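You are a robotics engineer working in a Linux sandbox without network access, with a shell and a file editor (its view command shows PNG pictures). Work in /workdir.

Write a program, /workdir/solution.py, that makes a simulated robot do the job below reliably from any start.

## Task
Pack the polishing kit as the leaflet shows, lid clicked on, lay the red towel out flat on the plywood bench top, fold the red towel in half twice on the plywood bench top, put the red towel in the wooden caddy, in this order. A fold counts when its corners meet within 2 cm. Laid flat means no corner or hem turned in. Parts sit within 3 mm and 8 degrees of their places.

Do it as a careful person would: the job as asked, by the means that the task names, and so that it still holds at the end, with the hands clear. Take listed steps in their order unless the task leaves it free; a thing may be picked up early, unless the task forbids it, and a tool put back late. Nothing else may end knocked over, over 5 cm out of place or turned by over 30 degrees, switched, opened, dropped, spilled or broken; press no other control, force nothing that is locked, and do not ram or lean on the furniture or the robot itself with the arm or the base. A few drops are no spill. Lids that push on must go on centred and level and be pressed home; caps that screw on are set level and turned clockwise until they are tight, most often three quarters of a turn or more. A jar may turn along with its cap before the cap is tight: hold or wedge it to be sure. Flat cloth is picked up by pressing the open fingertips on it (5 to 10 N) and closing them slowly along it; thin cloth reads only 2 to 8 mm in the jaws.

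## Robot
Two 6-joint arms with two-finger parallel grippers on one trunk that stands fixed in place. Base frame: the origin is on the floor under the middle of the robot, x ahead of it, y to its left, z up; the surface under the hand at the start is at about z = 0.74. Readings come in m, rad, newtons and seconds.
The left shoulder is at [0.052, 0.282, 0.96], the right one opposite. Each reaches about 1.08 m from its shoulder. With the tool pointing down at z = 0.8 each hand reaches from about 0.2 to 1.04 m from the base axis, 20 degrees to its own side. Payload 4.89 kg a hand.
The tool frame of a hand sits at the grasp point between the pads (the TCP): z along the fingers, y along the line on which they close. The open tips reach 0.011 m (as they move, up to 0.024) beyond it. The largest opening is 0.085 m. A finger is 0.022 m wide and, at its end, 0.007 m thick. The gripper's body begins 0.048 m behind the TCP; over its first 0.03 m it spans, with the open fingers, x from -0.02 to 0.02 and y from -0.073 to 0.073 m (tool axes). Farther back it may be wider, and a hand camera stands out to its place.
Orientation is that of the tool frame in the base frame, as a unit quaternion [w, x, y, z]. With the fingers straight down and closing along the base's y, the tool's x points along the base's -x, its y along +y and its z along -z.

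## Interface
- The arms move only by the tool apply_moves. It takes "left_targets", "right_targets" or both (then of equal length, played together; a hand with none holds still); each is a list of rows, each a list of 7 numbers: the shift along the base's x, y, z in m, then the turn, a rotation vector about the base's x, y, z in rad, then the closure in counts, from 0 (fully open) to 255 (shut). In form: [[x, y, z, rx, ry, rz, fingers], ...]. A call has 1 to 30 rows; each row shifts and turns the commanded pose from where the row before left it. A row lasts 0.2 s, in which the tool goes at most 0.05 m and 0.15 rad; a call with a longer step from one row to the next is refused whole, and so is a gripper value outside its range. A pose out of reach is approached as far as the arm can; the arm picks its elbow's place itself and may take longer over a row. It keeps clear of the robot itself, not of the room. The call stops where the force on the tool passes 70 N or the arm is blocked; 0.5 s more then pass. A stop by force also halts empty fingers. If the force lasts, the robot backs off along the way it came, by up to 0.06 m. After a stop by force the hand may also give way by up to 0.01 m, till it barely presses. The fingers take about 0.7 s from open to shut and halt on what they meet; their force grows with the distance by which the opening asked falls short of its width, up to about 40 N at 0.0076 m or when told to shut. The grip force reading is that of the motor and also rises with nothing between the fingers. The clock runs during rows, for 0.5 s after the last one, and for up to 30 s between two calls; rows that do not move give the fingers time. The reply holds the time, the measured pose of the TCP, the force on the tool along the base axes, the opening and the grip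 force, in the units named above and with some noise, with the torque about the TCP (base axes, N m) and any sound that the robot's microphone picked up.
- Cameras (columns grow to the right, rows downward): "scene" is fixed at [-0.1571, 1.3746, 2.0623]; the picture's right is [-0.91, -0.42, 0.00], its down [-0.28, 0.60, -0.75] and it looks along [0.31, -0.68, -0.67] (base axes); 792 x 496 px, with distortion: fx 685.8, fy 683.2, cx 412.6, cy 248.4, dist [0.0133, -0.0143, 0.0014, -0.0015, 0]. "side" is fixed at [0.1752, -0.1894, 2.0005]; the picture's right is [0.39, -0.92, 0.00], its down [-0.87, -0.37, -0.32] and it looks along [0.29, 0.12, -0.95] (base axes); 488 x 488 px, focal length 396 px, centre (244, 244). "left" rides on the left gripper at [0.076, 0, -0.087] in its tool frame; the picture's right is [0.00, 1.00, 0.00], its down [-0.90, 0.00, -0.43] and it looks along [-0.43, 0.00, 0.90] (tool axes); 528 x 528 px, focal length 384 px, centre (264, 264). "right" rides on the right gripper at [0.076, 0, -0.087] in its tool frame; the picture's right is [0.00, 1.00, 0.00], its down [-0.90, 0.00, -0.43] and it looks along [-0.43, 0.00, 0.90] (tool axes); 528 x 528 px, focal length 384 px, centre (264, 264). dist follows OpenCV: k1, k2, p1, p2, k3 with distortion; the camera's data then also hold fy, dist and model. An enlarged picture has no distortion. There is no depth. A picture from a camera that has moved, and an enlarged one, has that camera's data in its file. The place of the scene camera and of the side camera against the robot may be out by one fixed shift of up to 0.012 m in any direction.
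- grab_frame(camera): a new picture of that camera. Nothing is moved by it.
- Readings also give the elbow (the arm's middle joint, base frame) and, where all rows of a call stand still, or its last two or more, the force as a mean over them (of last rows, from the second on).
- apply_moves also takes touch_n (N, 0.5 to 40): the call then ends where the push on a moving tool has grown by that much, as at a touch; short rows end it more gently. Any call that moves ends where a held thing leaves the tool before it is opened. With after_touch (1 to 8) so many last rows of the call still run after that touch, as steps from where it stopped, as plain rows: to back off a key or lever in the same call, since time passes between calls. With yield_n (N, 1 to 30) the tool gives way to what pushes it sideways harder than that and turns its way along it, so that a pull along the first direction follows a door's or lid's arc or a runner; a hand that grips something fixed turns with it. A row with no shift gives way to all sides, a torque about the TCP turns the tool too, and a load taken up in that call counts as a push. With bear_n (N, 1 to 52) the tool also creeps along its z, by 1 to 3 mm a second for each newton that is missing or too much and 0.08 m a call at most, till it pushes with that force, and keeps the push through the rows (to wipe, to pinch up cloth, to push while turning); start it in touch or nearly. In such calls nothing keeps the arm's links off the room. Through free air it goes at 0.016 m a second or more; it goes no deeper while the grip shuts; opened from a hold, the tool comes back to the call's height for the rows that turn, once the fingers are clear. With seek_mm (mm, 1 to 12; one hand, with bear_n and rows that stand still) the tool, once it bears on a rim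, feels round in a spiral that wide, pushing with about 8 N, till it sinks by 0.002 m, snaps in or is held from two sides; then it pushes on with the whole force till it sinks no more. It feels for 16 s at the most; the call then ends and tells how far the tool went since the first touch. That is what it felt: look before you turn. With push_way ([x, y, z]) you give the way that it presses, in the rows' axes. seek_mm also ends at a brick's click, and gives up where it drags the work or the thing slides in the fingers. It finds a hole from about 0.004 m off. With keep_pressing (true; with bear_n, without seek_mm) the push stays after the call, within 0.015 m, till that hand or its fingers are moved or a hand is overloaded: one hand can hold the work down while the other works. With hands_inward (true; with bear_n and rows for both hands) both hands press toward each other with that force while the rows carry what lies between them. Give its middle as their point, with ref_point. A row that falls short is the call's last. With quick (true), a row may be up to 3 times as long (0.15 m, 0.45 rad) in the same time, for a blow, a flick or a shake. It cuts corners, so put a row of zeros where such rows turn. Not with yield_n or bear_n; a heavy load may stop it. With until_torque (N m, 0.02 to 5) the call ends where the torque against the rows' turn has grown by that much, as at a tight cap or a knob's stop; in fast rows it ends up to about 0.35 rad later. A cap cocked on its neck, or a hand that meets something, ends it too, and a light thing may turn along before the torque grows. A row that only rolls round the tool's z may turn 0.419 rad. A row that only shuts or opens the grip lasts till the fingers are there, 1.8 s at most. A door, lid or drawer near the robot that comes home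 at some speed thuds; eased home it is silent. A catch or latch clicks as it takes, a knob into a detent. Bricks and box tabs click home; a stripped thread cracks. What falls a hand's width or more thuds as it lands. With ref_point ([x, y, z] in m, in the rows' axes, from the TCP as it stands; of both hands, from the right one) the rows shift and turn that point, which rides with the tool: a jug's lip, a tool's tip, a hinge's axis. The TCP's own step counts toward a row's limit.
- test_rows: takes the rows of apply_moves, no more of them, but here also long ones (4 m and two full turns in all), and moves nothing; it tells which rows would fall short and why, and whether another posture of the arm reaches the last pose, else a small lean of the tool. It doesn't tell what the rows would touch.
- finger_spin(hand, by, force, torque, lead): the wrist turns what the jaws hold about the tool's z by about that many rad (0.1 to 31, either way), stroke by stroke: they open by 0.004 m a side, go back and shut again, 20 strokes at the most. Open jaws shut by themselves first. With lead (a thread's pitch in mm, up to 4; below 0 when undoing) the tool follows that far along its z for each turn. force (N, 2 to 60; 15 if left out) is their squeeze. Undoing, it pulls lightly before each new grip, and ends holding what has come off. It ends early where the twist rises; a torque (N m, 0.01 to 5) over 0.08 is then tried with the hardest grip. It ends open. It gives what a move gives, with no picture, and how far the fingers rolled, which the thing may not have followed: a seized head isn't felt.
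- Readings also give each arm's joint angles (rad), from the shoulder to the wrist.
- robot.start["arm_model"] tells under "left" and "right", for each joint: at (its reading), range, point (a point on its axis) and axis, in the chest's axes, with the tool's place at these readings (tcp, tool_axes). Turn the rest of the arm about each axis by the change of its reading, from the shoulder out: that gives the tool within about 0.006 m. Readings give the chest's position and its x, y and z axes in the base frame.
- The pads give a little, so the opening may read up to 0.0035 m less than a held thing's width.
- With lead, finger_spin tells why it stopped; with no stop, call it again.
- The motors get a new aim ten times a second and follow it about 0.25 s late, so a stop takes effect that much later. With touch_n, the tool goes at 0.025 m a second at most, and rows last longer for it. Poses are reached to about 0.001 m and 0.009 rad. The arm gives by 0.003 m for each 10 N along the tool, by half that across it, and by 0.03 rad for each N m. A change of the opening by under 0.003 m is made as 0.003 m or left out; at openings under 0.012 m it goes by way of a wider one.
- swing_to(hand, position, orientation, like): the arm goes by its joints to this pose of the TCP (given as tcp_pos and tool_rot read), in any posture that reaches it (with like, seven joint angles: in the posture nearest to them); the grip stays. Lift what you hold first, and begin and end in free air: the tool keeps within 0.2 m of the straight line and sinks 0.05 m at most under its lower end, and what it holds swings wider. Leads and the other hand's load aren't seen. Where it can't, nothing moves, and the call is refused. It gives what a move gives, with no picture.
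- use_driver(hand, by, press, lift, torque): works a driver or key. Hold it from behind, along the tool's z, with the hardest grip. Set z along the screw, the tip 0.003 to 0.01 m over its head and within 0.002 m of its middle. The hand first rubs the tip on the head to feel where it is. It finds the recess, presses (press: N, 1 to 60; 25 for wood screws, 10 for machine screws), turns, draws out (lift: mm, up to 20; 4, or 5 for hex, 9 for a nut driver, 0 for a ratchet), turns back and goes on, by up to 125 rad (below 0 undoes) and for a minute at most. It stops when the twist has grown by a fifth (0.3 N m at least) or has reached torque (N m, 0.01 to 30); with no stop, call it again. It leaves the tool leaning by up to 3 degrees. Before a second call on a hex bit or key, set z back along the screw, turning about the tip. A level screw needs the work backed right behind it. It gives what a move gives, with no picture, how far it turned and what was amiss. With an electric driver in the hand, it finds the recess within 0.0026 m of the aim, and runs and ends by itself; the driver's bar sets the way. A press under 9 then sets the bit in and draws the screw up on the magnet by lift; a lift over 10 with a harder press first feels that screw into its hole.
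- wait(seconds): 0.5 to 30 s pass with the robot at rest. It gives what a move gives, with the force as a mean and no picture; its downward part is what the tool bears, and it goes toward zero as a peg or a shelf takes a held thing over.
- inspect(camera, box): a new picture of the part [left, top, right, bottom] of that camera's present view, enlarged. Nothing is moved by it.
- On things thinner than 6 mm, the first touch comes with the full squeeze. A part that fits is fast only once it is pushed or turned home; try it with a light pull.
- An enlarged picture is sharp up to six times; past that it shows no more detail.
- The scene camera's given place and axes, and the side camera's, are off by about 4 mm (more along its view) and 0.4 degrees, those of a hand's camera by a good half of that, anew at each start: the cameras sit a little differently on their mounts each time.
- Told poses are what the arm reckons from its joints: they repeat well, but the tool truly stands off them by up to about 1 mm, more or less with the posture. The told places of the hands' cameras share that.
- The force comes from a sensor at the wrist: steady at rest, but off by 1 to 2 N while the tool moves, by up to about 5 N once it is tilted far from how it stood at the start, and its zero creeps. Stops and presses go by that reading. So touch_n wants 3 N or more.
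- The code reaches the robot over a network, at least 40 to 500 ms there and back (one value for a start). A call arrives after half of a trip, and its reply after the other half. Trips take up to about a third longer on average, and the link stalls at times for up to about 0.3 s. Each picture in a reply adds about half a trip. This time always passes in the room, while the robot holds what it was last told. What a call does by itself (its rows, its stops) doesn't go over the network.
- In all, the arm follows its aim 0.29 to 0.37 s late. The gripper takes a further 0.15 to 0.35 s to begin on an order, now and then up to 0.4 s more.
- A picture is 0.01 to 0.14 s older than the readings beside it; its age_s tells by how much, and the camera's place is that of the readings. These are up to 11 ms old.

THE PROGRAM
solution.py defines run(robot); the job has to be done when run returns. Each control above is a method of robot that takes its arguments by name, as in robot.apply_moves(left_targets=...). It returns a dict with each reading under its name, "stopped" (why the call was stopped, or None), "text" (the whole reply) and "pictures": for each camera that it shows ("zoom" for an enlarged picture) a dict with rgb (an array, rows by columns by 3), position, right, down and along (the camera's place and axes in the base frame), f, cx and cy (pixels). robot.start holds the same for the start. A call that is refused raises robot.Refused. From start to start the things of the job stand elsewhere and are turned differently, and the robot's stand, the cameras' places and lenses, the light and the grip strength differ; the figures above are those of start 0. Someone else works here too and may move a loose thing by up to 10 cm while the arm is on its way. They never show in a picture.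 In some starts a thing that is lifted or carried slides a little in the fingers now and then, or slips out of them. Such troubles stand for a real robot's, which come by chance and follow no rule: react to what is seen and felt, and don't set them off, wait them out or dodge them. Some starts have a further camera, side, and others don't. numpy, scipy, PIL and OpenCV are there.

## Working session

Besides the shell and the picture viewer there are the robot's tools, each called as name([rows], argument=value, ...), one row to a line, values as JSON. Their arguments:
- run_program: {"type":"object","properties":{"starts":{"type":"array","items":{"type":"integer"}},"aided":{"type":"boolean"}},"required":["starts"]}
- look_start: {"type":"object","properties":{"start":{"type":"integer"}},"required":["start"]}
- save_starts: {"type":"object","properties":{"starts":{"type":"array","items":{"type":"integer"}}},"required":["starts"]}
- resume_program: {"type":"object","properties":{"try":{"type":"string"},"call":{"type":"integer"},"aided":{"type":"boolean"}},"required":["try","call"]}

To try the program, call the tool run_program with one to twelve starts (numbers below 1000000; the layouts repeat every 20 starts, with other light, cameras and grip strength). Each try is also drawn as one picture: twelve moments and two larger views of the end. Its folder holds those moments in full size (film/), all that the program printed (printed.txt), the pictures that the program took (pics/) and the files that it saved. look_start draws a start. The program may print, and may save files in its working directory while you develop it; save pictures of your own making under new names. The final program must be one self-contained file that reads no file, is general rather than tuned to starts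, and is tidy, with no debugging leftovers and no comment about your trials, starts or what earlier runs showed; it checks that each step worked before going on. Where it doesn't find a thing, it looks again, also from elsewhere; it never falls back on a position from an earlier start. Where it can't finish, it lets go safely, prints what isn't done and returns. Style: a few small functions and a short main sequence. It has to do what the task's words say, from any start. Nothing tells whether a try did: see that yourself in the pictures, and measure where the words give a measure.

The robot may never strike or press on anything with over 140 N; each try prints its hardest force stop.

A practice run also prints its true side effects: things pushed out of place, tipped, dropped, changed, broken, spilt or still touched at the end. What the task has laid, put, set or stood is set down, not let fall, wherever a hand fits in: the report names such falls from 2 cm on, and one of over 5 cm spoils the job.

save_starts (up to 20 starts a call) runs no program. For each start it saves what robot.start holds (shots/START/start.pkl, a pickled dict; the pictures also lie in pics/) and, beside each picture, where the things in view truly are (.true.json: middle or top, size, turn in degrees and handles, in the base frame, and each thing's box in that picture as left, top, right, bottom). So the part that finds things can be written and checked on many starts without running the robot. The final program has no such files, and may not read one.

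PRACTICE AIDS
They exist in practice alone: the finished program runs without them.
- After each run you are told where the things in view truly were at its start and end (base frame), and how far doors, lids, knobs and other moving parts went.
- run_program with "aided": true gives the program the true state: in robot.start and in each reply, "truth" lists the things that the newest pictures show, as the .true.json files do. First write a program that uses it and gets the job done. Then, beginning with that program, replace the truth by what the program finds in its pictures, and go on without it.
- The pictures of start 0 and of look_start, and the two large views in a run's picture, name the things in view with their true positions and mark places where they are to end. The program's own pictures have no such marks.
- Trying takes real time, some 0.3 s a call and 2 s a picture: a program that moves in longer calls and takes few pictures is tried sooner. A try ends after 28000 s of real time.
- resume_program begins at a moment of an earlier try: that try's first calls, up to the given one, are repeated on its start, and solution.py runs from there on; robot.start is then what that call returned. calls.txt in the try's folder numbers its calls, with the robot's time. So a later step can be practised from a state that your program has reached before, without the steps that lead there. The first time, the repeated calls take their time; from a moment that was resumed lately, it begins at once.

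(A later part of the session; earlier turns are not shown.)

```bash
cd /workdir; cat src/a_motion.py
```

```text
"""Pack the polishing kit, spread the red towel, fold it twice and lay it in the caddy.

A pose is [x, y, z, yaw, pitch, roll] of a TCP in the base frame; at zero angles the fingers point
down and close along y. Lengths are in metres, angles in radians.
"""
from dataclasses import dataclass, field
from itertools import product

import cv2
import numpy as np
from scipy import ndimage
from scipy.optimize import least_squares
from scipy.spatial.transform import Rotation

LEFT, RIGHT = HANDS = ("left", "right")
SIDE, OTHER = {LEFT: 1, RIGHT: -1}, {LEFT: RIGHT, RIGHT: LEFT}
DOWN = Rotation.from_quat([0, 1, 0, 0])
UP = np.array([0.0, 0.0, 1.0])
AHEAD, ASIDE = np.eye(2)
BENCH = 0.74
OPEN = 0.085
LENS = np.array([0.076, 0.0, -0.087])       # hand camera, in the tool frame
PARKED = {LEFT: (0.36, 0.46, 1.05, 0, 0, 0), RIGHT: (0.40, -0.30, 1.05, 0, 0, 0)}


class Trouble(Exception):
    """A step did not work."""


# ---------------------------------------------------------------- geometry

def unit(v):
    return np.asarray(v, float) / np.linalg.norm(v)


def across(v):
    """The level vector a quarter turn to the left of v."""
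    return np.array([-v[1], v[0]])


def heading(angle):
    return np.array([np.cos(angle), np.sin(angle)])


def bearing(v):
    return np.arctan2(v[1], v[0])


def at(xy, height=0.0):
    """The point at this height over the bench."""
    return np.array([xy[0], xy[1], BENCH + height])


def attitude(angles):
    return Rotation.from_euler("ZYX", angles) * DOWN


def posed(point, offset, angles):
    """The pose that brings a point of the tool frame (offset) to a point of the base frame."""
    return np.r_[point - attitude(angles).apply(np.array(offset, float)), angles]


def shifted(pose, shift):
    return np.r_[pose[:3] + shift, pose[3:]]


def steps_along(poses):
    """The shift and the turn from each pose to the next."""
    turns = attitude(poses[:, 3:])
    return np.c_[np.diff(poses[:, :3], axis=0), (turns[1:] * turns[:-1].inv()).as_rotvec()]


def tip_reach(width):
    """How far the fingertips stand beyond the TCP at this opening."""
    return np.sqrt(0.0575 ** 2 - (width / 2 - 0.0055) ** 2) - 0.033


def arm_balls(hand, pose):
    """Spare reach of the arm at this pose, and balls (x, y, z, radius) that cover wrist and forearm."""
    along = attitude(pose[3:]).apply(UP)
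    shoulder = np.array([0.06, 0.42 * SIDE[hand], 0.96])
    third = pose[:3] - 0.242 * along
    span = third - shoulder
    swing = bearing(span) + SIDE[hand] * np.arcsin(min(1, 0.134 / np.hypot(*span[:2])))
    normal = np.r_[across(heading(swing)), 0]
    back = -unit(np.cross(along, normal))
    second = third + 0.1 * back
    first = second + 0.134 * SIDE[hand] * normal
    stretch = np.linalg.norm(first - shoulder)
    bend = np.sqrt(max(0, 0.167 - stretch ** 2 / 4))
    elbow = (shoulder + first) / 2 + bend * np.cross(unit(first - shoulder), normal)
    centres = [third, second + 0.02 * back, first + 0.015 * SIDE[hand] * normal, *np.linspace(first, elbow, 5)[1:]]
    return 0.817 - stretch, np.c_[centres, [0.06] * 7]


# ---------------------------------------------------------------- motion

class Arms:
    """Moves the hands along waypoints, always starting from where they are measured to be."""

    def __init__(self, robot):
        self.robot = robot
        self.now = robot.start
        self.clicked = False
        self.asked = {hand: OPEN if self.width(hand) > 0.08 else 0.0 for hand in HANDS}

    def pose(self, hand):
        turn = Rotation.from_quat(np.roll(self.now[hand + "_tool_rot"], -1))
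        return np.r_[self.now[hand + "_tcp_pos"], (turn * DOWN.inv()).as_euler("ZYX")]

    def width(self, hand):
        return self.now[hand + "_grip_width"]

    def force(self, hand):
        return np.array(self.now[hand + "_force"])

    def send(self, steps, widths, **options):
        """Play steps and openings for each hand; tell whether all of them ran."""
        rows = {hand + "_targets": np.c_[steps[hand], np.interp(widths[hand], (0, OPEN), (255, 0))].tolist()
                for hand in steps}
        for first in range(0, len(next(iter(rows.values()))), 30):
            chunk = {name: part[first:first + 30] for name, part in rows.items()}
            self.now = self.robot.apply_moves(**chunk, **options)
            self.clicked |= any(line.startswith("heard") and ("snap" in line or "click" in line)
                                for line in self.now["text"].splitlines())
            if self.now["stopped"]:
                return False
        return True

    def move(self, paths, step=0.04, width=None, rest=0, **options):
        """Lead the hands together through their waypoints, at most `step` a row.

        One width is taken up at once; with one for each waypoint, the jaws keep pace with the hands.
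        """
        tracks, progress = {hand: [self.pose(hand)] for hand in paths}, []
        for done, goals in enumerate(zip(*paths.values())):
            legs = [np.array(goal, float) - tracks[hand][-1] for hand, goal in zip(paths, goals)]
            count = 1 + int(max(max(np.linalg.norm(leg[:3]) / step,
                                    np.abs(leg[3:]).sum() / min(0.14, 6 * step + 0.02)) for leg in legs))
            shares = np.arange(1, count + 1) / count
            progress += list(done + shares)
            for hand, leg in zip(paths, legs):
                tracks[hand] += list(tracks[hand][-1] + np.outer(shares, leg))
        steps, widths = {}, {}
        for hand, track in tracks.items():
            steps[hand] = steps_along(np.array(track + track[-1:] * rest))
            marks = np.r_[self.asked[hand], width] if np.ndim(width) else [self.asked[hand] if width is None else width]
            widths[hand] = np.interp(progress + progress[-1:] * rest, range(len(marks)), marks)
            self.asked[hand] = marks[-1]
        return self.send(steps, widths, **options)

    def lead(self, paths, **options):
        """Move, and make sure that the hands get there."""
        if not self.move(paths, **options) or not self.stand_at({hand: path[-1] for hand, path in paths.items()}):
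            note("miss", *[self.pose(hand)[:3] - poses[-1][:3] for hand, poses in paths.items()], [l[:130] for l in self.now["text"].splitlines() if "short" in l])  #D
            raise Trouble(self.now["stopped"] or "a hand does not get to its place")

    def stand_at(self, poses):
        return all(np.linalg.norm(self.pose(hand)[:3] - pose[:3]) < 0.007 for hand, pose in poses.items())

    def reaches(self, paths):
        """Whether the arms can get through these waypoints."""
        rows = {}
        for hand, path in paths.items():
            steps = steps_along(np.array([self.pose(hand), *path]))
            rows[hand + "_targets"] = np.c_[steps, np.zeros(len(steps))].tolist()
        return "short" not in self.robot.test_rows(**rows)["text"]

    def go(self, hand, *waypoints, **options):
        return self.move({hand: waypoints}, **options)

    def settle(self, hand, pose):
        """Correct the last fraction of a millimetre; tell whether the pose is reached."""
        for _ in range(3):
            if np.linalg.norm(self.pose(hand)[:2] - pose[:2]) < 0.0004:
                break
            self.go(hand, pose, step=0.01, rest=1)
        return np.linalg.norm(self.pose(hand)[:3] - pose[:3]) < 0.003

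    def jaws(self, hands, width, rows=1, **options):
        """Change the opening evenly over some rows while the hands stand still."""
        widths = {hand: np.linspace(self.asked[hand], width, rows + 1)[1:] for hand in hands}
        self.asked.update(dict.fromkeys(hands, width))
        return self.send({hand: np.zeros((rows, 6)) for hand in hands}, widths, **options)

    def raise_by(self, hands, height, **options):
        return self.move({hand: [shifted(self.pose(hand), height * UP)] for hand in hands}, **options)

    def travel(self, goals, over=0.12, **options):
        """Rise until the TCPs are `over` the bench, cross, and come down to the goals."""
        paths = {}
        for hand, goal in goals.items():
            ends = [self.pose(hand), np.array(goal, float)]
            paths[hand] = [shifted(end, max(0, BENCH + over - end[2]) * UP) for end in ends] + ends[1:]
        there = self.move(paths, **options) and self.stand_at(goals)
        if not there: note("travel", [l[:150] for l in self.now["text"].splitlines() if "short" in l])  #D
        return there

    def park(self, *hands):
        if not self.stand_at({hand: PARKED[hand] for hand in hands}):
            self.travel({hand: PARKED[hand] for hand in hands}, 0.15, width=OPEN)


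# ---------------------------------------------------------------- keeping clear

CADDY_HALF = np.array([0.118, 0.155])
CADDY_TOP, BLOCK_TOP, SOCKET_FLOOR, TRAY_FLOOR = 0.030, 0.027, 0.012, 0.005
BLOCK_EDGE, SOCKET_ROW = 0.075, 0.112       # across the caddy, from its middle
TRAY = (0.0, -0.037)


def to_caddy(caddy, xy):
    along = heading(caddy[2])
    return (xy - caddy[:2]) @ np.c_[along, across(along)]


def from_caddy(caddy, xy):
    along = heading(caddy[2])
    return caddy[:2] + np.asarray(xy) @ np.array([along, across(along)])


def hand_balls(pose, width):
    """Balls (x, y, z, radius) that cover fingers, gripper and camera; the fingertips come first."""
    half, tip = width / 2, tip_reach(width)
    balls = [(x, side * y, z, radius) for x, y, z, radius in [
        (-0.008, half + 0.004, tip - 0.004, 0.004), (0.008, half + 0.004, tip - 0.004, 0.004),
        (0, half + 0.004, tip - 0.022, 0.011), (0, half + 0.012, tip - 0.045, 0.016),
        (0, 0.05, -0.065, 0.024)] for side in (-1, 1)]
    balls = np.array(balls + [(0, 0, -0.07, 0.025), (0, 0, -0.12, 0.045), (0.085, 0, -0.1, 0.03)])
    return np.c_[pose[:3] + attitude(pose[3:]).apply(balls[:, :3]), balls[:, 3]]


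@dataclass
class Room:
    """What has been seen of the surroundings."""
    front: float = None                     # x of the bench's near edge
    wall: float = None                      # y of the bench's right edge, where the wall begins
    leaflet: float = None                   # x of the leaflet's foot
    caddy: np.ndarray = None                # x, y, yaw
    places: dict = field(default_factory=dict)      # for each part, its foot and its axis
    towel: list = field(default_factory=list)       # points that the towel covers
    setbacks: int = 0                       # after each one, the hand looks and reaches a little differently

    def level(self, xy):
        """The height of what a thing at this place rests on."""
        local = to_caddy(self.caddy, xy[:2])
        if (np.abs(local) > CADDY_HALF).any():
            return 0.0
        return CADDY_TOP if local[1] > BLOCK_EDGE else TRAY_FLOOR

    def off_walls(self, points):
        """The points' level distance from the caddy's walls and socket block."""
        local = to_caddy(self.caddy, points[..., :2])
        outside = (np.abs(local) - CADDY_HALF).max(axis=-1)
        return np.maximum(outside, np.minimum(-outside - 0.008, BLOCK_EDGE - local[..., 1]))

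    def home(self):
        """Where the flat towel's middle is in good reach of both hands and clear of the caddy."""
        corners = from_caddy(self.caddy, CADDY_HALF * list(product((-1, 1), repeat=2)))
        return np.array([self.front + 0.2, max(0.04, corners[:, 1].max() + 0.2)])

    def obstacles(self, points, ignore=()):
        """For each low obstacle, the points' level distance from it and their height over it."""
        found = [] if "caddy" in ignore else [(self.off_walls(points), points[:, 2] - BENCH - CADDY_TOP)]
        for part, (foot, axis) in self.places.items():
            if part not in ignore:
                along = np.clip((points[:, :2] - foot[:2]) @ axis[:2], 0, part.height)
                aside = np.linalg.norm(points[:, :2] - foot[:2] - np.outer(along, axis[:2]), axis=1)
                top = foot[2] + (part.height if axis[2] > 0.5 else part.radius)
                found.append((aside - part.radius, points[:, 2] - top))
        return found

    def clearance(self, hand, pose, width, ignore=()):
        """The least room left to hand and wrist at this pose; spare reach counts as room too."""
        spare, arm = arm_balls(hand, pose)
        balls = np.r_[hand_balls(pose, width), arm]
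        x, y, z, radius = balls.T
        gaps = [y - self.wall, 0.8 * (self.leaflet - x) + 0.58 * (z - BENCH), np.where(radius > 0.02, z - BENCH, 1)]
        gaps += [np.maximum(aside, above) for aside, above in self.obstacles(balls, ignore)]
        return min(spare - 0.005, (np.array(gaps) - radius).min())

    def best_pose(self, hand, options, width, ignore=(), enough=0.02):
        """Of (pose, cost) options, the cheapest one that leaves room; and its worth."""
        worths = [min(self.clearance(hand, pose, width, ignore), enough) - cost for pose, cost in options]
        best = np.argmax([worth + 0.002 * np.sin(self.setbacks * (pose[3] + 1))
                          for worth, (pose, _) in zip(worths, options)])
        return options[best][0], worths[best]
```

```bash
cd /workdir; cat src/c_kit.py
```

```text
# ---------------------------------------------------------------- finding the kit

class Job:
    """The robot and all that it has found out."""

    def __init__(self, robot):
        self.robot, self.arms, self.room = robot, Arms(robot), Room()
        self.mounts = {hand: np.zeros(6) for hand in HANDS}
        self.packed = []
        self.grip = None
        self.lid_upturned = False

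    def look(self, hand=RIGHT):
        return View(self.robot.grab_frame(camera=hand)["pictures"][hand], self.mounts[hand])

    def look_from(self, pose):
        self.arms.travel({RIGHT: pose}, 0.125, rest=2, width=OPEN)
        return self.look()


def in_sight(view, points):
    """Whether the points lie within the picture and clear of the open fingers."""
    column, row = view.pixel(points).T
    return (abs(column - 264) < 250) & (10 < row) & (row < np.where(abs(column - 264) < 100, 450, 310))


def grounds(view, room, part):
    """The points of bench, tray, block or tin on which the part may rest, to judge by its colours."""
    for (pixel, _), level in product(patches(view, part), (0, TRAY_FLOOR, CADDY_TOP)):
        spot = view.point(pixel, BENCH + level + 0.6 * part.height)
        if (in_sight(view, spot) and room.front < spot[0] < room.leaflet + 0.03 and spot[1] > room.wall
                and any(room.level(spot[:2] + 0.015 * heading(angle)) == level for angle in range(6))):
            on_tin = part is LID and np.linalg.norm((spot - seat_of(room, LID))[:2]) < 0.03
            yield at(spot, SOCKET_FLOOR + 0.026 if on_tin else level)


def credible(room, part, score, foot, axis):
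    """Whether the match is good, and the place not within a wall, in the leaflet or that of the wax in the tin."""
    middle = foot + axis * part.height / 2
    if part is STICK and TIN in room.places and np.linalg.norm(middle - room.places[TIN][0] - 0.025 * UP) < 0.03:
        return False
    if axis[2] > 0.5 and not (room.level(foot) == CADDY_TOP if foot[2] > BENCH + BLOCK_TOP
                              else room.off_walls(foot) > part.radius - 0.008):
        return False
    mirrors = part is TIN and not axis[2]       # on its side, the tin's metal takes on the colours around it
    return foot[0] < room.leaflet - 0.012 and score > part.sure * (0.6 if mirrors else 1)


def find_part(view, room, part):
    """The part's foot and axis as this picture shows them, or None."""
    fits = []
    for ground in grounds(view, room, part):
        fits.append((*fit_part(view, part, ground, reach=25), UP))
        if part is not LID:
            fits.append(fit_lying(view, part, ground + part.radius * UP))
        if part is TIN:
            fits.append((*fit_part(view, part, ground + part.height * UP, -UP, reach=25), -UP))
    fits = [fit for fit in fits if credible(room, part, *fit)]
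    return max(fits, key=lambda fit: fit[0] + 0.05 * fit[2][2])[1:] if fits else None


def track(view, part, place, within):
    """The part's place as a close picture shows it; it must still be about where it was."""
    foot, axis = place
    if axis[2]:
        score, *found = *fit_part(view, part, foot, axis, reach=30), axis
    else:
        score, *found = fit_lying(view, part, foot + axis * part.height / 2, [bearing(axis)])
    note("track", part, float(score), found[0] - foot)  #D
    if score < 0.55 * part.sure or np.linalg.norm(found[0] - foot) > within:
        raise Trouble(f"the {part.name} is not where it was")
    return found


def survey(job):
    """Look over the bench from several places until the caddy and all loose parts are found."""
    room, views = job.room, []
    room.caddy, room.places, room.towel = None, {}, []
    for ahead, y, z, yaw in [(0.15, -0.3, 1.2, 0), (0.1, 0, 1.17, 0), (0.22, -0.18, 1.15, 0.7),
                             (0.04, -0.35, 1.15, 0), (0.1, 0.08, 1.08, 0.6)]:
        views.append(job.look_from((room.front + ahead, y, z, yaw + 0.15 * (room.setbacks % 3), -0.05, 0)))
        if room.caddy is None and (found := find_caddy(views[-1], job.packed))[0] > 0.65:
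            room.caddy = found[1]
            room.places.update({part: (seat_of(room, part), UP) for part in job.packed})
        for part in KIT:
            if room.caddy is not None and part not in room.places and (place := find_part(views[-1], room, part)):
                room.places[part] = place
        cloth = views[-1].chart(views[-1].shares["towel"], (0, -1), (60, 90), 0.02)
        room.towel += list(0.02 * np.argwhere(cloth > 0.9) - (0, 1))
        if len(room.places) == len(KIT):
            break
    if room.caddy is None:
        raise Trouble("cannot see the caddy")
    return views


def calibrate_camera(job):
    """Look at the tin with the hand turned several ways, to learn how the camera really sits."""
    views = survey(job)
    if TIN not in job.room.places:
        raise Trouble("cannot see the wax tin")
    foot, _ = job.room.places[TIN]
    for yaw in (-1.6, 1.6, 0):
        options = [(posed(foot, (0.02, 0, 0.14), (turn, lean, 0)), 0.03 * abs(lean) + 0.004 * abs(turn - yaw))
                   for turn, lean in product(YAWS, LEANS)]
        views.append(job.look_from(job.room.best_pose(RIGHT, options, OPEN)[0]))
    fits = [(view, *fit_part(view, TIN, foot)) for view in views]
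    tops = [(view, place + TIN.height * UP) for view, score, place in fits if score > 0.7]
    if min(score for _, score, _ in fits[-3:]) < 0.7 or np.ptp([top for _, top in tops], axis=0).max() > 0.015:
        raise Trouble("the tin did not stay in one place")
    job.mounts[RIGHT] = calibrate([(view, view.pixel(top), top[2]) for view, top in tops])


# ---------------------------------------------------------------- handling the kit

YAWS = np.arange(-2.2, 2.21, 0.2)
LEANS = np.arange(-0.6, 0.61, 0.1)
TIPPING = (1.07, -0.5)                      # two leans a quarter turn apart
FLIPPING = (1.15, -0.82)                    # two leans so far apart that the lid, let go, falls on over


@dataclass
class Grip:
    """A part in the right hand: its foot and its axis in the tool frame."""
    part: Part
    foot: np.ndarray
    axis: np.ndarray

    @classmethod
    def at(cls, part, place, pose):
        back = attitude(pose[3:]).inv()
        return cls(part, back.apply(place[0] - pose[:3]), back.apply(place[1].copy()))

    def place(self, pose):
        turn = attitude(pose[3:])
        return pose[:3] + turn.apply(self.foot), turn.apply(self.axis)

    def upright(self, foot, yaw):
        """The pose that stands the part on this point."""
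        return posed(foot, self.foot, (yaw, np.arctan2(self.axis[0], -self.axis[2]), 0))


def grasp_pose(part, place, angles):
    """The pose that has the fingertips on both sides of the part; if they lean, it is their lower corner."""
    foot, axis = place
    if axis[2] > 0.5:
        tips = foot + part.grip * UP
    else:
        depth = min(0.014, (part.height / 2 if axis[2] else part.radius) - 0.003)
        tips = foot + axis * (part.height / 2 - 0.002 * (not axis[2])) - depth * UP
    slant = attitude(angles).apply(UP)[:2]
    tips = tips + np.r_[0.009 * abs(axis[2]) * slant, 0.011 * np.linalg.norm(slant)]
    return posed(tips, (0, 0, tip_reach(2 * part.radius)), angles)


def seat_of(room, part):
    """Where the part's foot is to end."""
    return at(from_caddy(room.caddy, [part.socket, SOCKET_ROW]), SOCKET_FLOOR + 0.022 * (part is LID))


def plan_seating(room, part):
    """Angles of the hand for taking the standing part and for seating it, with one lean for both."""
    plans = []
    for lean in LEANS:
        (take, first), (put, second) = [
            room.best_pose(RIGHT, [(grasp_pose(part, place, (yaw, lean, 0)), 0.002 * abs(yaw)) for yaw in YAWS],
                           2 * part.radius + spare, ignore)
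            for place, spare, ignore in [(room.places[part], 0.016, [part]),
                                         ((seat_of(room, part), UP), 0.008, [part, TIN, "caddy"])]]
        plans.append((min(first, second) + 0.2 * (first + second) - 0.025 * abs(lean), take[3:], put[3:]))
    return max(plans, key=lambda plan: plan[0])[1:]


def sight_seat(job, part, angles):
    """Look at the part's socket, or at the tin for the lid, from close by."""
    seat = seat_of(job.room, part)
    view = job.look_from(shifted(grasp_pose(part, (seat, UP), angles), 0.09 * UP))
    if part is LID:
        score, middle = fit_part(view, TIN, at(seat, SOCKET_FLOOR), reach=20, sunk=BLOCK_TOP - SOCKET_FLOOR)
    else:
        score, middle = fit_socket(view, part, seat[:2])
    if score < 0.55:
        raise Trouble(f"the place for the {part.name} is not where it was")
    job.room.caddy[:2] += middle[:2] - seat[:2]


def take(job, part, angles):
    """Come down on the part in stages, looking at it each time, and grip it."""
    arms, room, width = job.arms, job.room, 2 * part.radius + 0.016
    for over in (0.1, 0.06):
        view = job.look_from(shifted(grasp_pose(part, room.places[part], angles), over * UP))
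        room.places[part] = track(view, part, room.places[part], 0.014)
    pose = grasp_pose(part, room.places[part], angles)
    arms.go(RIGHT, shifted(pose, 0.06 * UP), width=width, rest=2)
    if not (arms.go(RIGHT, pose, step=0.01, touch_n=4) and arms.settle(RIGHT, pose)):
        raise Trouble(f"the way down to the {part.name} is blocked")
    if room.places[part][1][2] > 0.5:
        track(job.look(), part, room.places[part], 0.008)
    arms.jaws([RIGHT], 2 * part.radius - 0.003, rows=3)
    arms.jaws([RIGHT], 2 * part.radius - 0.016, rows=3)
    if abs(arms.width(RIGHT) - 2 * part.radius + 0.002) > 0.006:
        raise Trouble(f"the {part.name} is not in the hand")
    job.grip = Grip.at(part, room.places.pop(part), pose)
    job.grip.foot[1] = 0


def lift_needed(room, grip, pose):
    """How far the pose must rise for hand and part to clear what is under them, even if the part slides down."""
    (foot, axis), part, radius = grip.place(pose), grip.part, grip.part.radius
    slide = min(0.016, part.height - part.grip)
    ends = np.array([foot, foot + axis * part.height]) + (radius * abs(axis[2]) - slide) * UP
    balls = np.r_[hand_balls(pose, 2 * radius), np.c_[ends, [radius] * 2]]
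    lifts = [np.where(aside < balls[:, 3] + 0.012, balls[:, 3] + 0.008 - above, -1)
             for aside, above in room.obstacles(balls)]
    return max(np.max(lifts), BENCH + room.level(foot) + 0.004 - (balls[-2:, 2] - radius).min(),
               BENCH + 0.003 - (balls[:-2, 2] - balls[:-2, 3]).min())


def carry(job, goal):
    """Bring the held part over the goal, slowly and no higher than the things on the way need."""
    room, grip, start, routes = job.room, job.grip, job.arms.pose(RIGHT), []
    way = goal - start
    count = 3 + int(max(np.linalg.norm(way[:2]) / 0.015, np.abs(way[3:]).sum() / 0.12))
    share = np.linspace(0, 1, count)
    for bulge, skew in [(0, 1), *product((-0.16, -0.1, -0.05, 0.05, 0.1, 0.16), (0.6, 1.6))]:
        poses = start + np.outer(share, way)
        poses[:, :2] += np.outer(bulge * np.sin(np.pi * share ** skew), across(heading(bearing(way))))
        heights = poses[:, 2] + [lift_needed(room, grip, pose) for pose in poses]
        steps = np.abs(np.subtract.outer(range(count), range(count)))
        poses[:, 2] = (heights - 0.012 * np.maximum(steps - 1, 0)).max(axis=1)
        feet = np.array([grip.place(pose)[0] for pose in poses])
        tight = min(min(room.clearance(RIGHT, pose, 2 * grip.part.radius) for pose in poses[1:-1:2]),
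                    feet[1:, 0].min() - room.front - 0.03, 0)
        length = np.linalg.norm(np.diff(poses[:, :2], axis=0), axis=1).sum()
        routes.append((length * (np.mean(feet[:, 2]) - BENCH + 0.03) - tight, poses))
    _, poses = min(routes, key=lambda route: route[0])
    if not (job.arms.go(RIGHT, *poses, step=0.024, rest=1) and job.arms.settle(RIGHT, poses[-1])):
        raise Trouble(f"the {grip.part.name} slipped out")


def lower(job, pose, force):
    """Come straight down until something bears; give how far over the pose that was."""
    job.arms.go(RIGHT, shifted(pose, -0.007 * UP), step=0.002, touch_n=force)
    return job.arms.pose(RIGHT)[2] - pose[2]


def let_go(job):
    """Open the right hand a little and lift it clear."""
    arms, job.grip = job.arms, None
    arms.jaws([RIGHT], min(OPEN, arms.width(RIGHT) + 0.012), rows=3)
    for _ in range(2):
        if arms.raise_by([RIGHT], max(0, BENCH + 0.125 - arms.pose(RIGHT)[2]), step=0.02):
            break


def free_spot(room, near):
    """A clear place on the bench, in easy reach and not far from this point."""
    points = np.array([at(xy) for xy in product(np.arange(room.front + 0.12, min(room.leaflet - 0.15, 0.76), 0.02),
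                                                np.arange(room.wall + 0.25, 0.05, 0.02))])
    gaps = [aside for aside, _ in room.obstacles(points, ["caddy"])]
    gaps.append((np.abs(to_caddy(room.caddy, points[:, :2])) - CADDY_HALF).max(axis=1))
    gaps += [np.linalg.norm(points[:, :2] - point, axis=1) + 0.03 for point in room.towel]
    return points[np.argmax(np.minimum(np.min(gaps, axis=0), 0.09) - 0.1 * np.linalg.norm(points - near, axis=1))]


def yaws_along(direction):
    """The yaws at which the jaws close square to this direction."""
    return [yaw for yaw in bearing(direction) + np.pi * np.arange(-1, 2) if abs(yaw) < 2.3]


def grasps_along(part, place, leans):
    """Poses with these leans that take a fallen part by its sides."""
    return [grasp_pose(part, place, (yaw, lean, 0)) for yaw, lean in product(yaws_along(place[1]), leans)]


def righting_grasp(room, part, place):
    """The best pose for taking a fallen part so that the hand can tip it upright, and its worth."""
    options = [(pose, 0) for pose in grasps_along(part, place, TIPPING)
               if pose[4] * heading(pose[3]) @ place[1][:2] > 0]
    return room.best_pose(RIGHT, options, 2 * part.radius + 0.016, [part], enough=0.01)


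def set_aside(job, lean=None):
    """Put the held part down at a clear place: on its foot or, given a lean, on its side and ready to be stood up."""
    room, grip, pose = job.room, job.grip, job.arms.pose(RIGHT)
    spot, middle = free_spot(room, pose[:3]), grip.foot + grip.axis * grip.part.height / 2
    if lean is None:
        options = [(grip.upright(spot, yaw), 0.002 * abs(yaw - pose[3])) for yaw in YAWS]
    else:
        goals = [posed(spot + grip.part.radius * UP, middle, (yaw, lean, 0)) for yaw in YAWS]
        options = [(goal, 0.001 * abs(goal[3]) - 2 * righting_grasp(room, grip.part, grip.place(goal))[1])
                   for goal in goals]
    goal, _ = room.best_pose(RIGHT, options, 2 * grip.part.radius + 0.012)
    carry(job, goal)
    lower(job, goal, 5)
    note("aside", job.arms.pose(RIGHT)[:3] - goal[:3], goal)  #D
    let_go(job)
    room.caddy = None


def draw_clear(job, part, middle, ways, span):
    """Grip a part that is hemmed in, where it is `span` wide, and draw it along the most open of these ways."""
    arms, room, width = job.arms, job.room, min(OPEN, span + 0.03)
    gaps = [aside for aside, _ in room.obstacles(middle + 0.025 * ways, [part])]
    way = ways[np.min(gaps, axis=0).argmax()]
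    tips = middle + max(0, 0.012 - room.off_walls(middle)) * way - 0.008 * UP
    options = [(posed(tips, (0, 0, tip_reach(span)), (yaw, lean, 0)), 0.02 * abs(lean))
               for yaw, lean in product(yaws_along(way), LEANS)]
    pose, _ = room.best_pose(RIGHT, options, width, [part])
    note("pull", part, middle, way, pose)  #D
    arms.travel({RIGHT: shifted(pose, 0.06 * UP)}, 0.125, width=width)
    arms.go(RIGHT, pose, step=0.01, touch_n=4)
    arms.jaws([RIGHT], span - 0.006, rows=5)
    arms.go(RIGHT, *[shifted(arms.pose(RIGHT), ahead * way + height * UP)
                     for ahead, height in [(0, 0.006), (0.035, 0.006), (0.035, 0.002)]], step=0.01)
    let_go(job)
    room.caddy = None


def level_ways(angle, count):
    """So many level directions, spread evenly round from this angle."""
    return np.array([np.r_[heading(angle + 2 * np.pi * turn / count), 0] for turn in range(count)])


def stand_up(job, part):
    """Stand a fallen part on its foot, or else bring it to where there is room to do that."""
    room, place = job.room, job.room.places[part]
    steep, worth = righting_grasp(room, part, place)
    options = [(pose, 0.02 * abs(pose[4])) for pose in grasps_along(part, place, LEANS)]
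    plain, spare = room.best_pose(RIGHT, options, 2 * part.radius + 0.016, [part])
    note("stand", part, place[0], place[1], worth, spare)  #D
    if worth > 0.004:
        take(job, part, steep[3:])
        set_aside(job)
    elif spare > -0.002:
        take(job, part, plain[3:])
        set_aside(job, plain[4])
    else:
        middle = place[0] + place[1] * part.height / 2
        draw_clear(job, part, middle, level_ways(bearing(across(place[1])), 2), part.height)


def turn_over(job, part):
    """Lay the upturned tin on its side, or the upturned lid the right way up."""
    leans = FLIPPING if part is LID else TIPPING
    options = [(grasp_pose(part, job.room.places[part], (yaw, lean, 0)), 0.002 * abs(yaw))
               for yaw, lean in product(YAWS, leans)]
    pose, _ = job.room.best_pose(RIGHT, options, 2 * part.radius + 0.016, [part])
    take(job, part, pose[3:])
    job.lid_upturned = False
    set_aside(job, sum(leans) - pose[4])


def unlean(job, part, views):
    """A part that shows only as a patch by a wall of the caddy leans there: draw it away, so that it lies flat."""
    room = job.room
    spots = [(size, view.point(pixel, BENCH + CADDY_TOP)) for view in views for pixel, size in patches(view, part)]
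    spots = [(size, *spot) for size, spot in spots if -0.01 < room.off_walls(spot) < 0.03 and size > 100]
    if not spots:
        raise Trouble(f"cannot see the {part.name}")
    draw_clear(job, part, at(max(spots)[1:], 0.02), level_ways(room.caddy[2], 4), 2 * part.radius)


def seat_part(job, yaw):
    """Carry the held part to its seat and set it in."""
    arms, part = job.arms, job.grip.part
    home = job.grip.upright(seat_of(job.room, part), yaw)
    carry(job, home)
    view = job.look()
    inhand(job, view, job.grip)  #D
    if not caddy_stays(view, job.room.caddy):
        raise Trouble("the caddy has moved")
    short = lower(job, home, 12)
    if abs(short) > 0.003: note("down", part, short)  #D
    if short > 0.004:
        arms.jaws([RIGHT], arms.asked[RIGHT], rows=2, bear_n=12, seek_mm=4, push_way=[0, 0, -1])
        note("seek", part, arms.pose(RIGHT)[:3] - home[:3])  #D
        if arms.pose(RIGHT)[2] - home[2] > 0.006:
            job.lid_upturned = part is LID
            raise Trouble(f"the {part.name} does not go in")
        job.room.caddy[:2] += 0.5 * (arms.pose(RIGHT) - home)[:2]
    let_go(job)


def press_home(job, part, angles):
    """Feel with the fingertips whether the part sits at its depth; the lid is pressed until it clicks."""
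    arms, width = job.arms, 0.026 if part in (TIN, LID) else 0.0
    pose = posed(seat_of(job.room, part) + part.height * UP, (0, 0, tip_reach(width)), angles)
    pose[2] += 0.011 * abs(np.sin(angles[1]))
    arms.travel({RIGHT: shifted(pose, 0.025 * UP)}, 0.125, width=width, rest=2)
    proud = lower(job, pose, 5)
    if abs(proud) > 0.003: note("top", part, proud)  #D
    job.room.places[part] = (seat_of(job.room, part) + max(0, proud / 2) * UP, UP)
    for force in (35, 48):
        if part is LID and -0.005 < proud < 0.006 and (force == 35 or not arms.clicked):
            arms.jaws([RIGHT], width, rows=8, bear_n=force, push_way=[0, 0, -1])
    arms.raise_by([RIGHT], 0.006, step=0.003)
    let_go(job)
    return -0.005 < proud < 0.006 and (part is not LID or arms.clicked)


def pack(job, part):
    """One try at getting the part into its place, or at least to where it can be taken."""
    room, (foot, axis) = job.room, job.room.places[part]
    if axis[2] < 0.5 or job.lid_upturned:
        return turn_over(job, part) if axis[2] else stand_up(job, part)
    taking, putting = plan_seating(room, part)
    if room.level(foot) < BLOCK_TOP:
        sight_seat(job, part, putting)
        job.arms.clicked = False
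        take(job, part, taking)
        seat_part(job, putting[0])
        if not press_home(job, part, putting):
            raise Trouble(f"the {part.name} does not sit in its place")
    elif np.linalg.norm((foot - seat_of(room, part))[:2]) > 0.012 or not press_home(job, part, putting):
        take(job, part, taking)
        return set_aside(job)
    job.packed.append(part)


def put_away(job):
    """After a mishap, set down whatever is still held; all must then be looked for afresh."""
    try:
        if job.grip and job.arms.width(RIGHT) > 2 * job.grip.part.radius - 0.008:
            set_aside(job)
    except Trouble as trouble:
        print("Also:", trouble)
    let_go(job)
    job.room.caddy = None


def pack_kit(job):
    """Put the parts into their places in the leaflet's order."""
    job.arms.move({LEFT: [PARKED[LEFT]], RIGHT: [(0.48, -0.3, 1.2, 0, 0, 0)]}, rest=1)
    find_edges(job.look(), job.room)
    for _ in range(24):
        part = KIT[len(job.packed)]
        try:
            if not job.mounts[RIGHT].any():
                calibrate_camera(job)
            views = survey(job) if job.room.caddy is None or part not in job.room.places else []
            if part in job.room.places:
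                pack(job, part)
            else:
                unlean(job, part, views)
        except Trouble as trouble:
            print("Trying again:", trouble)
            job.room.setbacks += 1
            put_away(job)
        if len(job.packed) == len(KIT):
            return
    raise Trouble(f"the {KIT[len(job.packed)].name} is not in its place")
```

```bash
cd /workdir; cat src/d_towel.py src/f_main.py
```

```text
# ---------------------------------------------------------------- seeing the towel

TOWEL = 0.326
DIAGONAL = TOWEL * np.sqrt(2)
LAYER = 0.0012                              # what one layer of cloth reads in the jaws
PINCH, INSET = 0.052, 0.042                 # a corner is gathered over this width, this far from its tip


def outline_in(view, height=0.002):
    """The outline of the towel as this picture shows it, in points a millimetre apart, or None."""
    cell, corner = 0.001, np.array([0.2, -0.8])
    mask = np.uint8(view.chart(view.shares["towel"], corner, (1000, 1500), cell, height) > 0.5)
    contours = [contour for contour in cv2.findContours(mask, cv2.RETR_EXTERNAL, cv2.CHAIN_APPROX_NONE)[0]
                if cv2.contourArea(contour) > 5000]
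    return corner + cell * max(contours, key=cv2.contourArea)[:, 0, ::-1] if contours else None


def area_of(outline):
    return cv2.contourArea(np.float32(outline))


def box_of(outline):
    """The smallest rectangle round the outline: its middle and its half sides, the longer one first."""
    corners = cv2.boxPoints(cv2.minAreaRect(np.float32(outline))).astype(float)
    return corners.mean(axis=0), *sorted(np.diff(corners[:3], axis=0) / 2, key=np.linalg.norm, reverse=True)


def find_front(view, guess):
    """The x of the bench's near edge, from the stretches of it that neither towel nor fingers hide."""
    cell, corner, size = 0.0005, np.array([guess - 0.03, view.place[1] - 0.3]), (120, 1200)
    shown = in_sight(view, at((guess - 0.005, corner[1])) + np.outer(range(size[1]), (0, cell, 0)))
    shown &= view.chart(view.shares["towel"], corner, size, cell).max(axis=0) < 0.3
    if shown.sum() < 40:
        return guess
    warmth = np.median(view.chart(view.tint[..., 1] + view.tint[..., 2], corner, size, cell)[:, shown], axis=1)
    return corner[0] + cell * ndimage.gaussian_filter1d(np.exp(warmth), 2, order=1).argmax()


def look_down(job, hand, xy, span):
    """Bring this hand's camera over the point, high enough to take in a span; the other hand stands back."""
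    offset = LENS + max(0.35, 1.45 * span) * np.array([-0.22, 0, 0.975])
    options = [(posed(at(xy), offset, (yaw, lean, 0)), 0.03 * abs(lean - 0.2) + 0.002 * abs(yaw))
               for yaw, lean in product((-0.5, 0, 0.5), LEANS)]
    job.arms.park(OTHER[hand])
    job.arms.travel({hand: job.room.best_pose(hand, options, OPEN)[0]}, 0.15, width=OPEN, rest=2)
    return job.look(hand)


def see_towel(job, hand, near, span):
    """The whole outline of the towel, which is first looked for near this point.

    The bench's edge is noted from the same picture, so that the camera's errors cancel between the two.
    """
    for y in (0.2, -0.1, 0.4, 0.1, 0.2):
        view = look_down(job, hand, near, span)
        outline = outline_in(view)
        if outline is not None and in_sight(view, np.c_[outline, [BENCH] * len(outline)]).all():
            job.room.front = find_front(view, job.room.front)
            return outline
        near, span = (job.room.front + 0.2, y) if outline is None else box_of(outline)[0], min(1.25 * span, 0.6)
    raise Trouble("cannot see the whole towel")


@dataclass
class Tip:
    """A point of the outline, the way from it into the cloth, and the angle of the outline there."""
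    point: np.ndarray
    inward: np.ndarray
    angle: float

    @classmethod
    def at(cls, outline, index):
        rays = np.roll(outline, -index, axis=0) - outline[index]
        beyond = np.flatnonzero(np.linalg.norm(rays, axis=1) > 0.045)
        first, second = unit(rays[beyond[0]]), unit(rays[beyond[-1]])
        return cls(outline[index], unit(first + second + 1e-9), np.arccos(np.clip(first @ second, -1, 1)))

    def inset(self, depth):
        return self.point + depth * self.inward


def tips_of(outline):
    """The ends of the outline's longest chord, and the points farthest to either side of it."""
    hull = cv2.convexHull(np.float32(outline), returnPoints=False)[:, 0]
    spans = np.linalg.norm(outline[hull, None] - outline[hull], axis=2)
    ends = hull[list(np.unravel_index(spans.argmax(), spans.shape))]
    aside = outline @ across(outline[ends[1]] - outline[ends[0]])
    return [[Tip.at(outline, index) for index in pair] for pair in (ends, (aside.argmin(), aside.argmax()))]


# ---------------------------------------------------------------- handling the towel

def share_out(points):
    """Which hand takes which of two points."""
    return dict(zip(HANDS, sorted(points, key=lambda point: -point[1] - 0.3 * point[0])))


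def tip_pose(point, angles):
    """The pose that has the lower edge of the shut fingertips at this point."""
    return posed(point + 0.011 * abs(np.sin(angles[1])) * UP, (0, 0, tip_reach(0.0)), angles)


def gap_between(left, right):
    """The room between the two hands and wrists at these poses."""
    first, second = [np.r_[hand_balls(pose, PINCH), arm_balls(hand, pose)[1]]
                     for hand, pose in [(LEFT, left), (RIGHT, right)]]
    return (np.linalg.norm(first[:, None, :3] - second[:, :3], axis=2) - first[:, None, 3] - second[:, 3]).min()


def rate_routes(room, routes, turns=(-np.pi, 0, np.pi)):
    """Ways (worth, poses by hand) of following routes of (fingertip point, yaw), with the hands turned and leaning."""
    options = []
    for hand, route in routes.items():
        plans = [[tip_pose(point, (yaw + turn, lean, 0)) for point, yaw in route]
                 for turn, lean in product(turns, LEANS)]
        rated = [(min(0.02, *(room.clearance(hand, pose, 0.03) for pose in poses)) - 0.015 * abs(poses[0][4])
                  - 0.002 * abs(poses[0][3]), poses) for poses in plans if max(abs(pose[3]) for pose in poses) < 2.2]
        options.append(sorted(rated, key=lambda option: -option[0])[:20])
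    for choice in product(*options):
        ratings, paths = zip(*choice)
        yield sum(ratings) + min(0.05, *map(gap_between, *paths)) - 0.05, dict(zip(routes, paths))


def plan_routes(job, routes, **options):
    """The best poses for these routes that the arms can follow."""
    refused = []
    for worth, plan in sorted(rate_routes(job.room, routes, **options), key=lambda way: -way[0]):
        angles = np.array([poses[0][3:] for poses in plan.values()])
        if worth > -0.04 and all(np.abs(angles - other).max() > 0.15 for other in refused):
            if job.arms.reaches({hand: [shifted(poses[0], 0.12 * UP), *poses] for hand, poses in plan.items()}):
                if refused or worth < -0.005: note("plan", float(worth), len(refused))  #D
                return plan
            refused.append(angles)
    raise Trouble("the towel lies out of reach")


def jaw_yaw(closing):
    """The yaw, within a quarter turn of zero, at which the jaws close along this direction."""
    return bearing(closing) % np.pi - np.pi / 2


def press_on(job, poses, width, force):
    """Set the fingertips on the cloth at these poses."""
    arms = job.arms
    arms.travel({hand: shifted(pose, 0.05 * UP) for hand, pose in poses.items()}, 0.12, width=width, rest=1)
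    arms.lead({hand: [shifted(pose, 0.006 * UP)] for hand, pose in poses.items()}, step=0.02)
    arms.jaws(list(poses), width, rows=6, bear_n=force, push_way=[0, 0, -1])


def drag(job, plan, width, force):
    """Slide the cloth under the fingertips from the first poses of the plan to the second."""
    arms = job.arms
    press_on(job, {hand: poses[0] for hand, poses in plan.items()}, width, force)
    arms.move({hand: [np.r_[poses[1][:2], arms.pose(hand)[2], poses[1][3:]]] for hand, poses in plan.items()},
              step=0.009, bear_n=force, push_way=[0, 0, -1])
    for _ in range(2):
        if arms.raise_by(list(plan), 0.04, step=0.02):
            break


def pinch(job, poses):
    """Gather the cloth between the fingertips at these poses; a hand that gets too little opens wider."""
    arms, empty, force = job.arms, list(poses), 7
    for wider in (0, 0.008, 0.016, 0.004):
        press_on(job, {hand: poses[hand] for hand in empty}, PINCH + wider, force)
        for _ in range(3):
            arms.asked.update({hand: min(OPEN, max(0.0, arms.width(hand))) for hand in empty})
            if arms.jaws(empty, 0.0, rows=9, bear_n=force, push_way=[0, 0, -1]):
                break
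        note("pinch", np.array([arms.width(hand) for hand in HANDS]))  #D
        empty = [hand for hand in empty if arms.width(hand) < 1.2 * LAYER]
        if not empty:
            return
    raise Trouble("the towel does not come between the fingers")


def hoist(job, routes):
    """Pinch the towel where both routes begin, lead it along them and let go; tell whether both hands kept hold."""
    arms, plan = job.arms, plan_routes(job, routes)
    pinch(job, {hand: poses[0] for hand, poses in plan.items()})
    for stage in range(1, len(plan[LEFT])):
        for _ in range(2):
            if arms.move({hand: [poses[stage]] for hand, poses in plan.items()}, step=0.015):
                break
        held = min(map(arms.width, HANDS)) > LAYER / 2
        if not held: note("lost", stage, np.array([arms.width(hand) for hand in HANDS]))  #D
        if not held and routes[LEFT][stage][0][2] < BENCH + 0.03:
            break
    arms.jaws(HANDS, 0.045, rows=4)
    arms.move({hand: [shifted(arms.pose(hand), height * UP) for height in (0.01, 0.02, 0.05)] for hand in HANDS},
              step=0.02)
    return held


def homeward(room, spots, length):
    """Where two opposite corners go, this far apart, for the towel to lie square at its folding place."""
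    chord = spots[LEFT] - spots[RIGHT]
    reach = length / 2 * unit(np.copysign(1, chord))
    return {hand: room.home() + SIDE[hand] * reach for hand in HANDS}


def tent(job, ends):
    """Lift the towel by two opposite corners, so that the other two fall out, and set it down again."""
    spots = share_out([tip.inset(INSET) for tip in ends])
    goals = homeward(job.room, spots, np.linalg.norm(spots[LEFT] - spots[RIGHT]))
    first, last = [jaw_yaw(across(places[LEFT] - places[RIGHT])) for places in (spots, goals)]
    last += np.pi * round((first - last) / np.pi)
    stations = [(0, 0), (0, 0.025), (0.2, 0.015), (0.45, 0.015), (0.7, 0.015), (1, 0.015), (1, 0.14), (1, 0.005)]
    return hoist(job, {hand: [(at(spots[hand] + share * (goals[hand] - spots[hand]), height),
                               first + share * (last - first)) for share, height in stations] for hand in HANDS})


def drape(job, tips):
    """Hang the towel from two neighbouring corners, so that every roll falls out, and draw it out on the bench."""
    spots = share_out([tip.inset(INSET) for tip in tips])
    chord, middle = spots[LEFT] - spots[RIGHT], (spots[LEFT] + spots[RIGHT]) / 2
    turn, routes = bearing(ASIDE) - bearing(chord), {}
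    sense = np.sign(across(chord) @ (tips[0].inward + tips[1].inward))
    for hand, spot in spots.items():
        yaw = jaw_yaw(across(min(tips, key=lambda tip: np.linalg.norm(tip.point - spot)).inward))
        side = job.room.home() + SIDE[hand] * np.linalg.norm(chord) / 2 * ASIDE
        routes[hand] = [(at(spot + sense * ahead * unit(across(chord)), height), yaw)
                        for ahead, height in [(0, 0), (0, 0.025), (0.1, 0.2)]]
        routes[hand] += [(at(side + sense * ahead * AHEAD, height), yaw + 0.7 * turn) for ahead, height in
                         [(-0.19, 0.35), (-0.19, 0.305), (-0.13, 0.275), (-0.06, 0.22), (0.11, 0.04), (0.16, 0.01)]]
    return hoist(job, routes)


def smooth(job, tips, force):
    """Draw two opposite corners apart under the fingertips."""
    spots = share_out([tip.inset(0.03) for tip in tips])
    goals = homeward(job.room, spots, DIAGONAL - 0.06)
    routes = {hand: [(at(spots[hand]), 0), (at(goals[hand]), 0)] for hand in HANDS}
    drag(job, plan_routes(job, routes, turns=np.arange(-1.6, 1.7, 0.4)), 0.0, force)


def oddness(tips):
    """How unlike the two ends of a free hem these tips are."""
    length = np.linalg.norm(tips[0].point - tips[1].point)
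    return sum(abs(tip.angle - np.pi / 2) for tip in tips) + 10 * abs(length - TOWEL)


def spread(job):
    """Open the towel out and smooth it until it lies as a full square."""
    middle, lifted, strokes = (job.room.front + 0.21, 0.2), False, 0
    for _ in range(18):
        outline = see_towel(job, LEFT, middle, DIAGONAL)
        (ends, sides), middle = tips_of(outline), box_of(outline)[0]
        covered = area_of(outline) / TOWEL ** 2
        sharp = max(tip.angle for tip in sides) < 1.85
        stretched = np.linalg.norm(ends[1].point - ends[0].point) > DIAGONAL - 0.025
        tw('spread', outline)  #D
        if sharp and covered > max(0.96 - 0.004 * strokes, 0.915):
            return
        if strokes % 6 == 3 and covered < 0.9 and not lifted:
            lifted = drape(job, min(product(ends, sides), key=oddness))
        elif stretched and not (sharp or lifted):
            lifted = tent(job, ends)
        else:
            smooth(job, sides if sharp or lifted else ends, 4 if strokes < 3 else 8)
            lifted, strokes = False, strokes + 1
    raise Trouble("the towel does not lie flat")


# ---------------------------------------------------------------- the job

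def persist(job, step, *details):
    """Do a step on the towel; after a mishap, let go and begin it again."""
    for setbacks in range(3):
        job.room.setbacks = setbacks
        try:
            return step(job, *details)
        except Trouble as trouble:
            if setbacks == 2:
                raise
            print("Trying again:", trouble)
            clear_hands(job)


def clear_hands(job):
    """Set down what the hands hold of the towel, and take them out of the way."""
    arms = job.arms
    holding = [hand for hand in HANDS if 0.0006 < arms.width(hand) < 0.012 and arms.asked[hand] == 0]
    if holding:
        arms.move({hand: [np.r_[max(arms.pose(hand)[0], job.room.front + 0.05), arms.pose(hand)[1], BENCH + 0.07,
                                arms.pose(hand)[3:]]] for hand in holding}, step=0.012, touch_n=8)
        arms.jaws(holding, 0.04, rows=4)
    arms.park(*HANDS)


def lay_flat(job):
    persist(job, spread)


def fold_twice(job):
    """After each fold, the towel is turned so that the side to be taken next faces the robot."""
    for folds, angle in enumerate((0.5 * np.pi, 0.75 * np.pi)):
        persist(job, fold, folds)
        persist(job, turn_towel, folds + 1, angle)


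def put_in_caddy(job):
    persist(job, stow)
    check_tray(job)


def run(robot):
    job = Job(robot)
    begin(job)  #D
    steps = {"pack the kit": pack_kit, "lay the towel flat": lay_flat,
             "fold the towel twice": fold_twice, "put the towel in the caddy": put_in_caddy}
    for done, step in enumerate(steps.values()):
        try:
            step(job)
        except Exception as trouble:        # whatever it was, the hands must still let go
            print(f"Stopped: {trouble}. Not done: " + "; ".join(list(steps)[done:]))
            break
    clear_hands(job)
```

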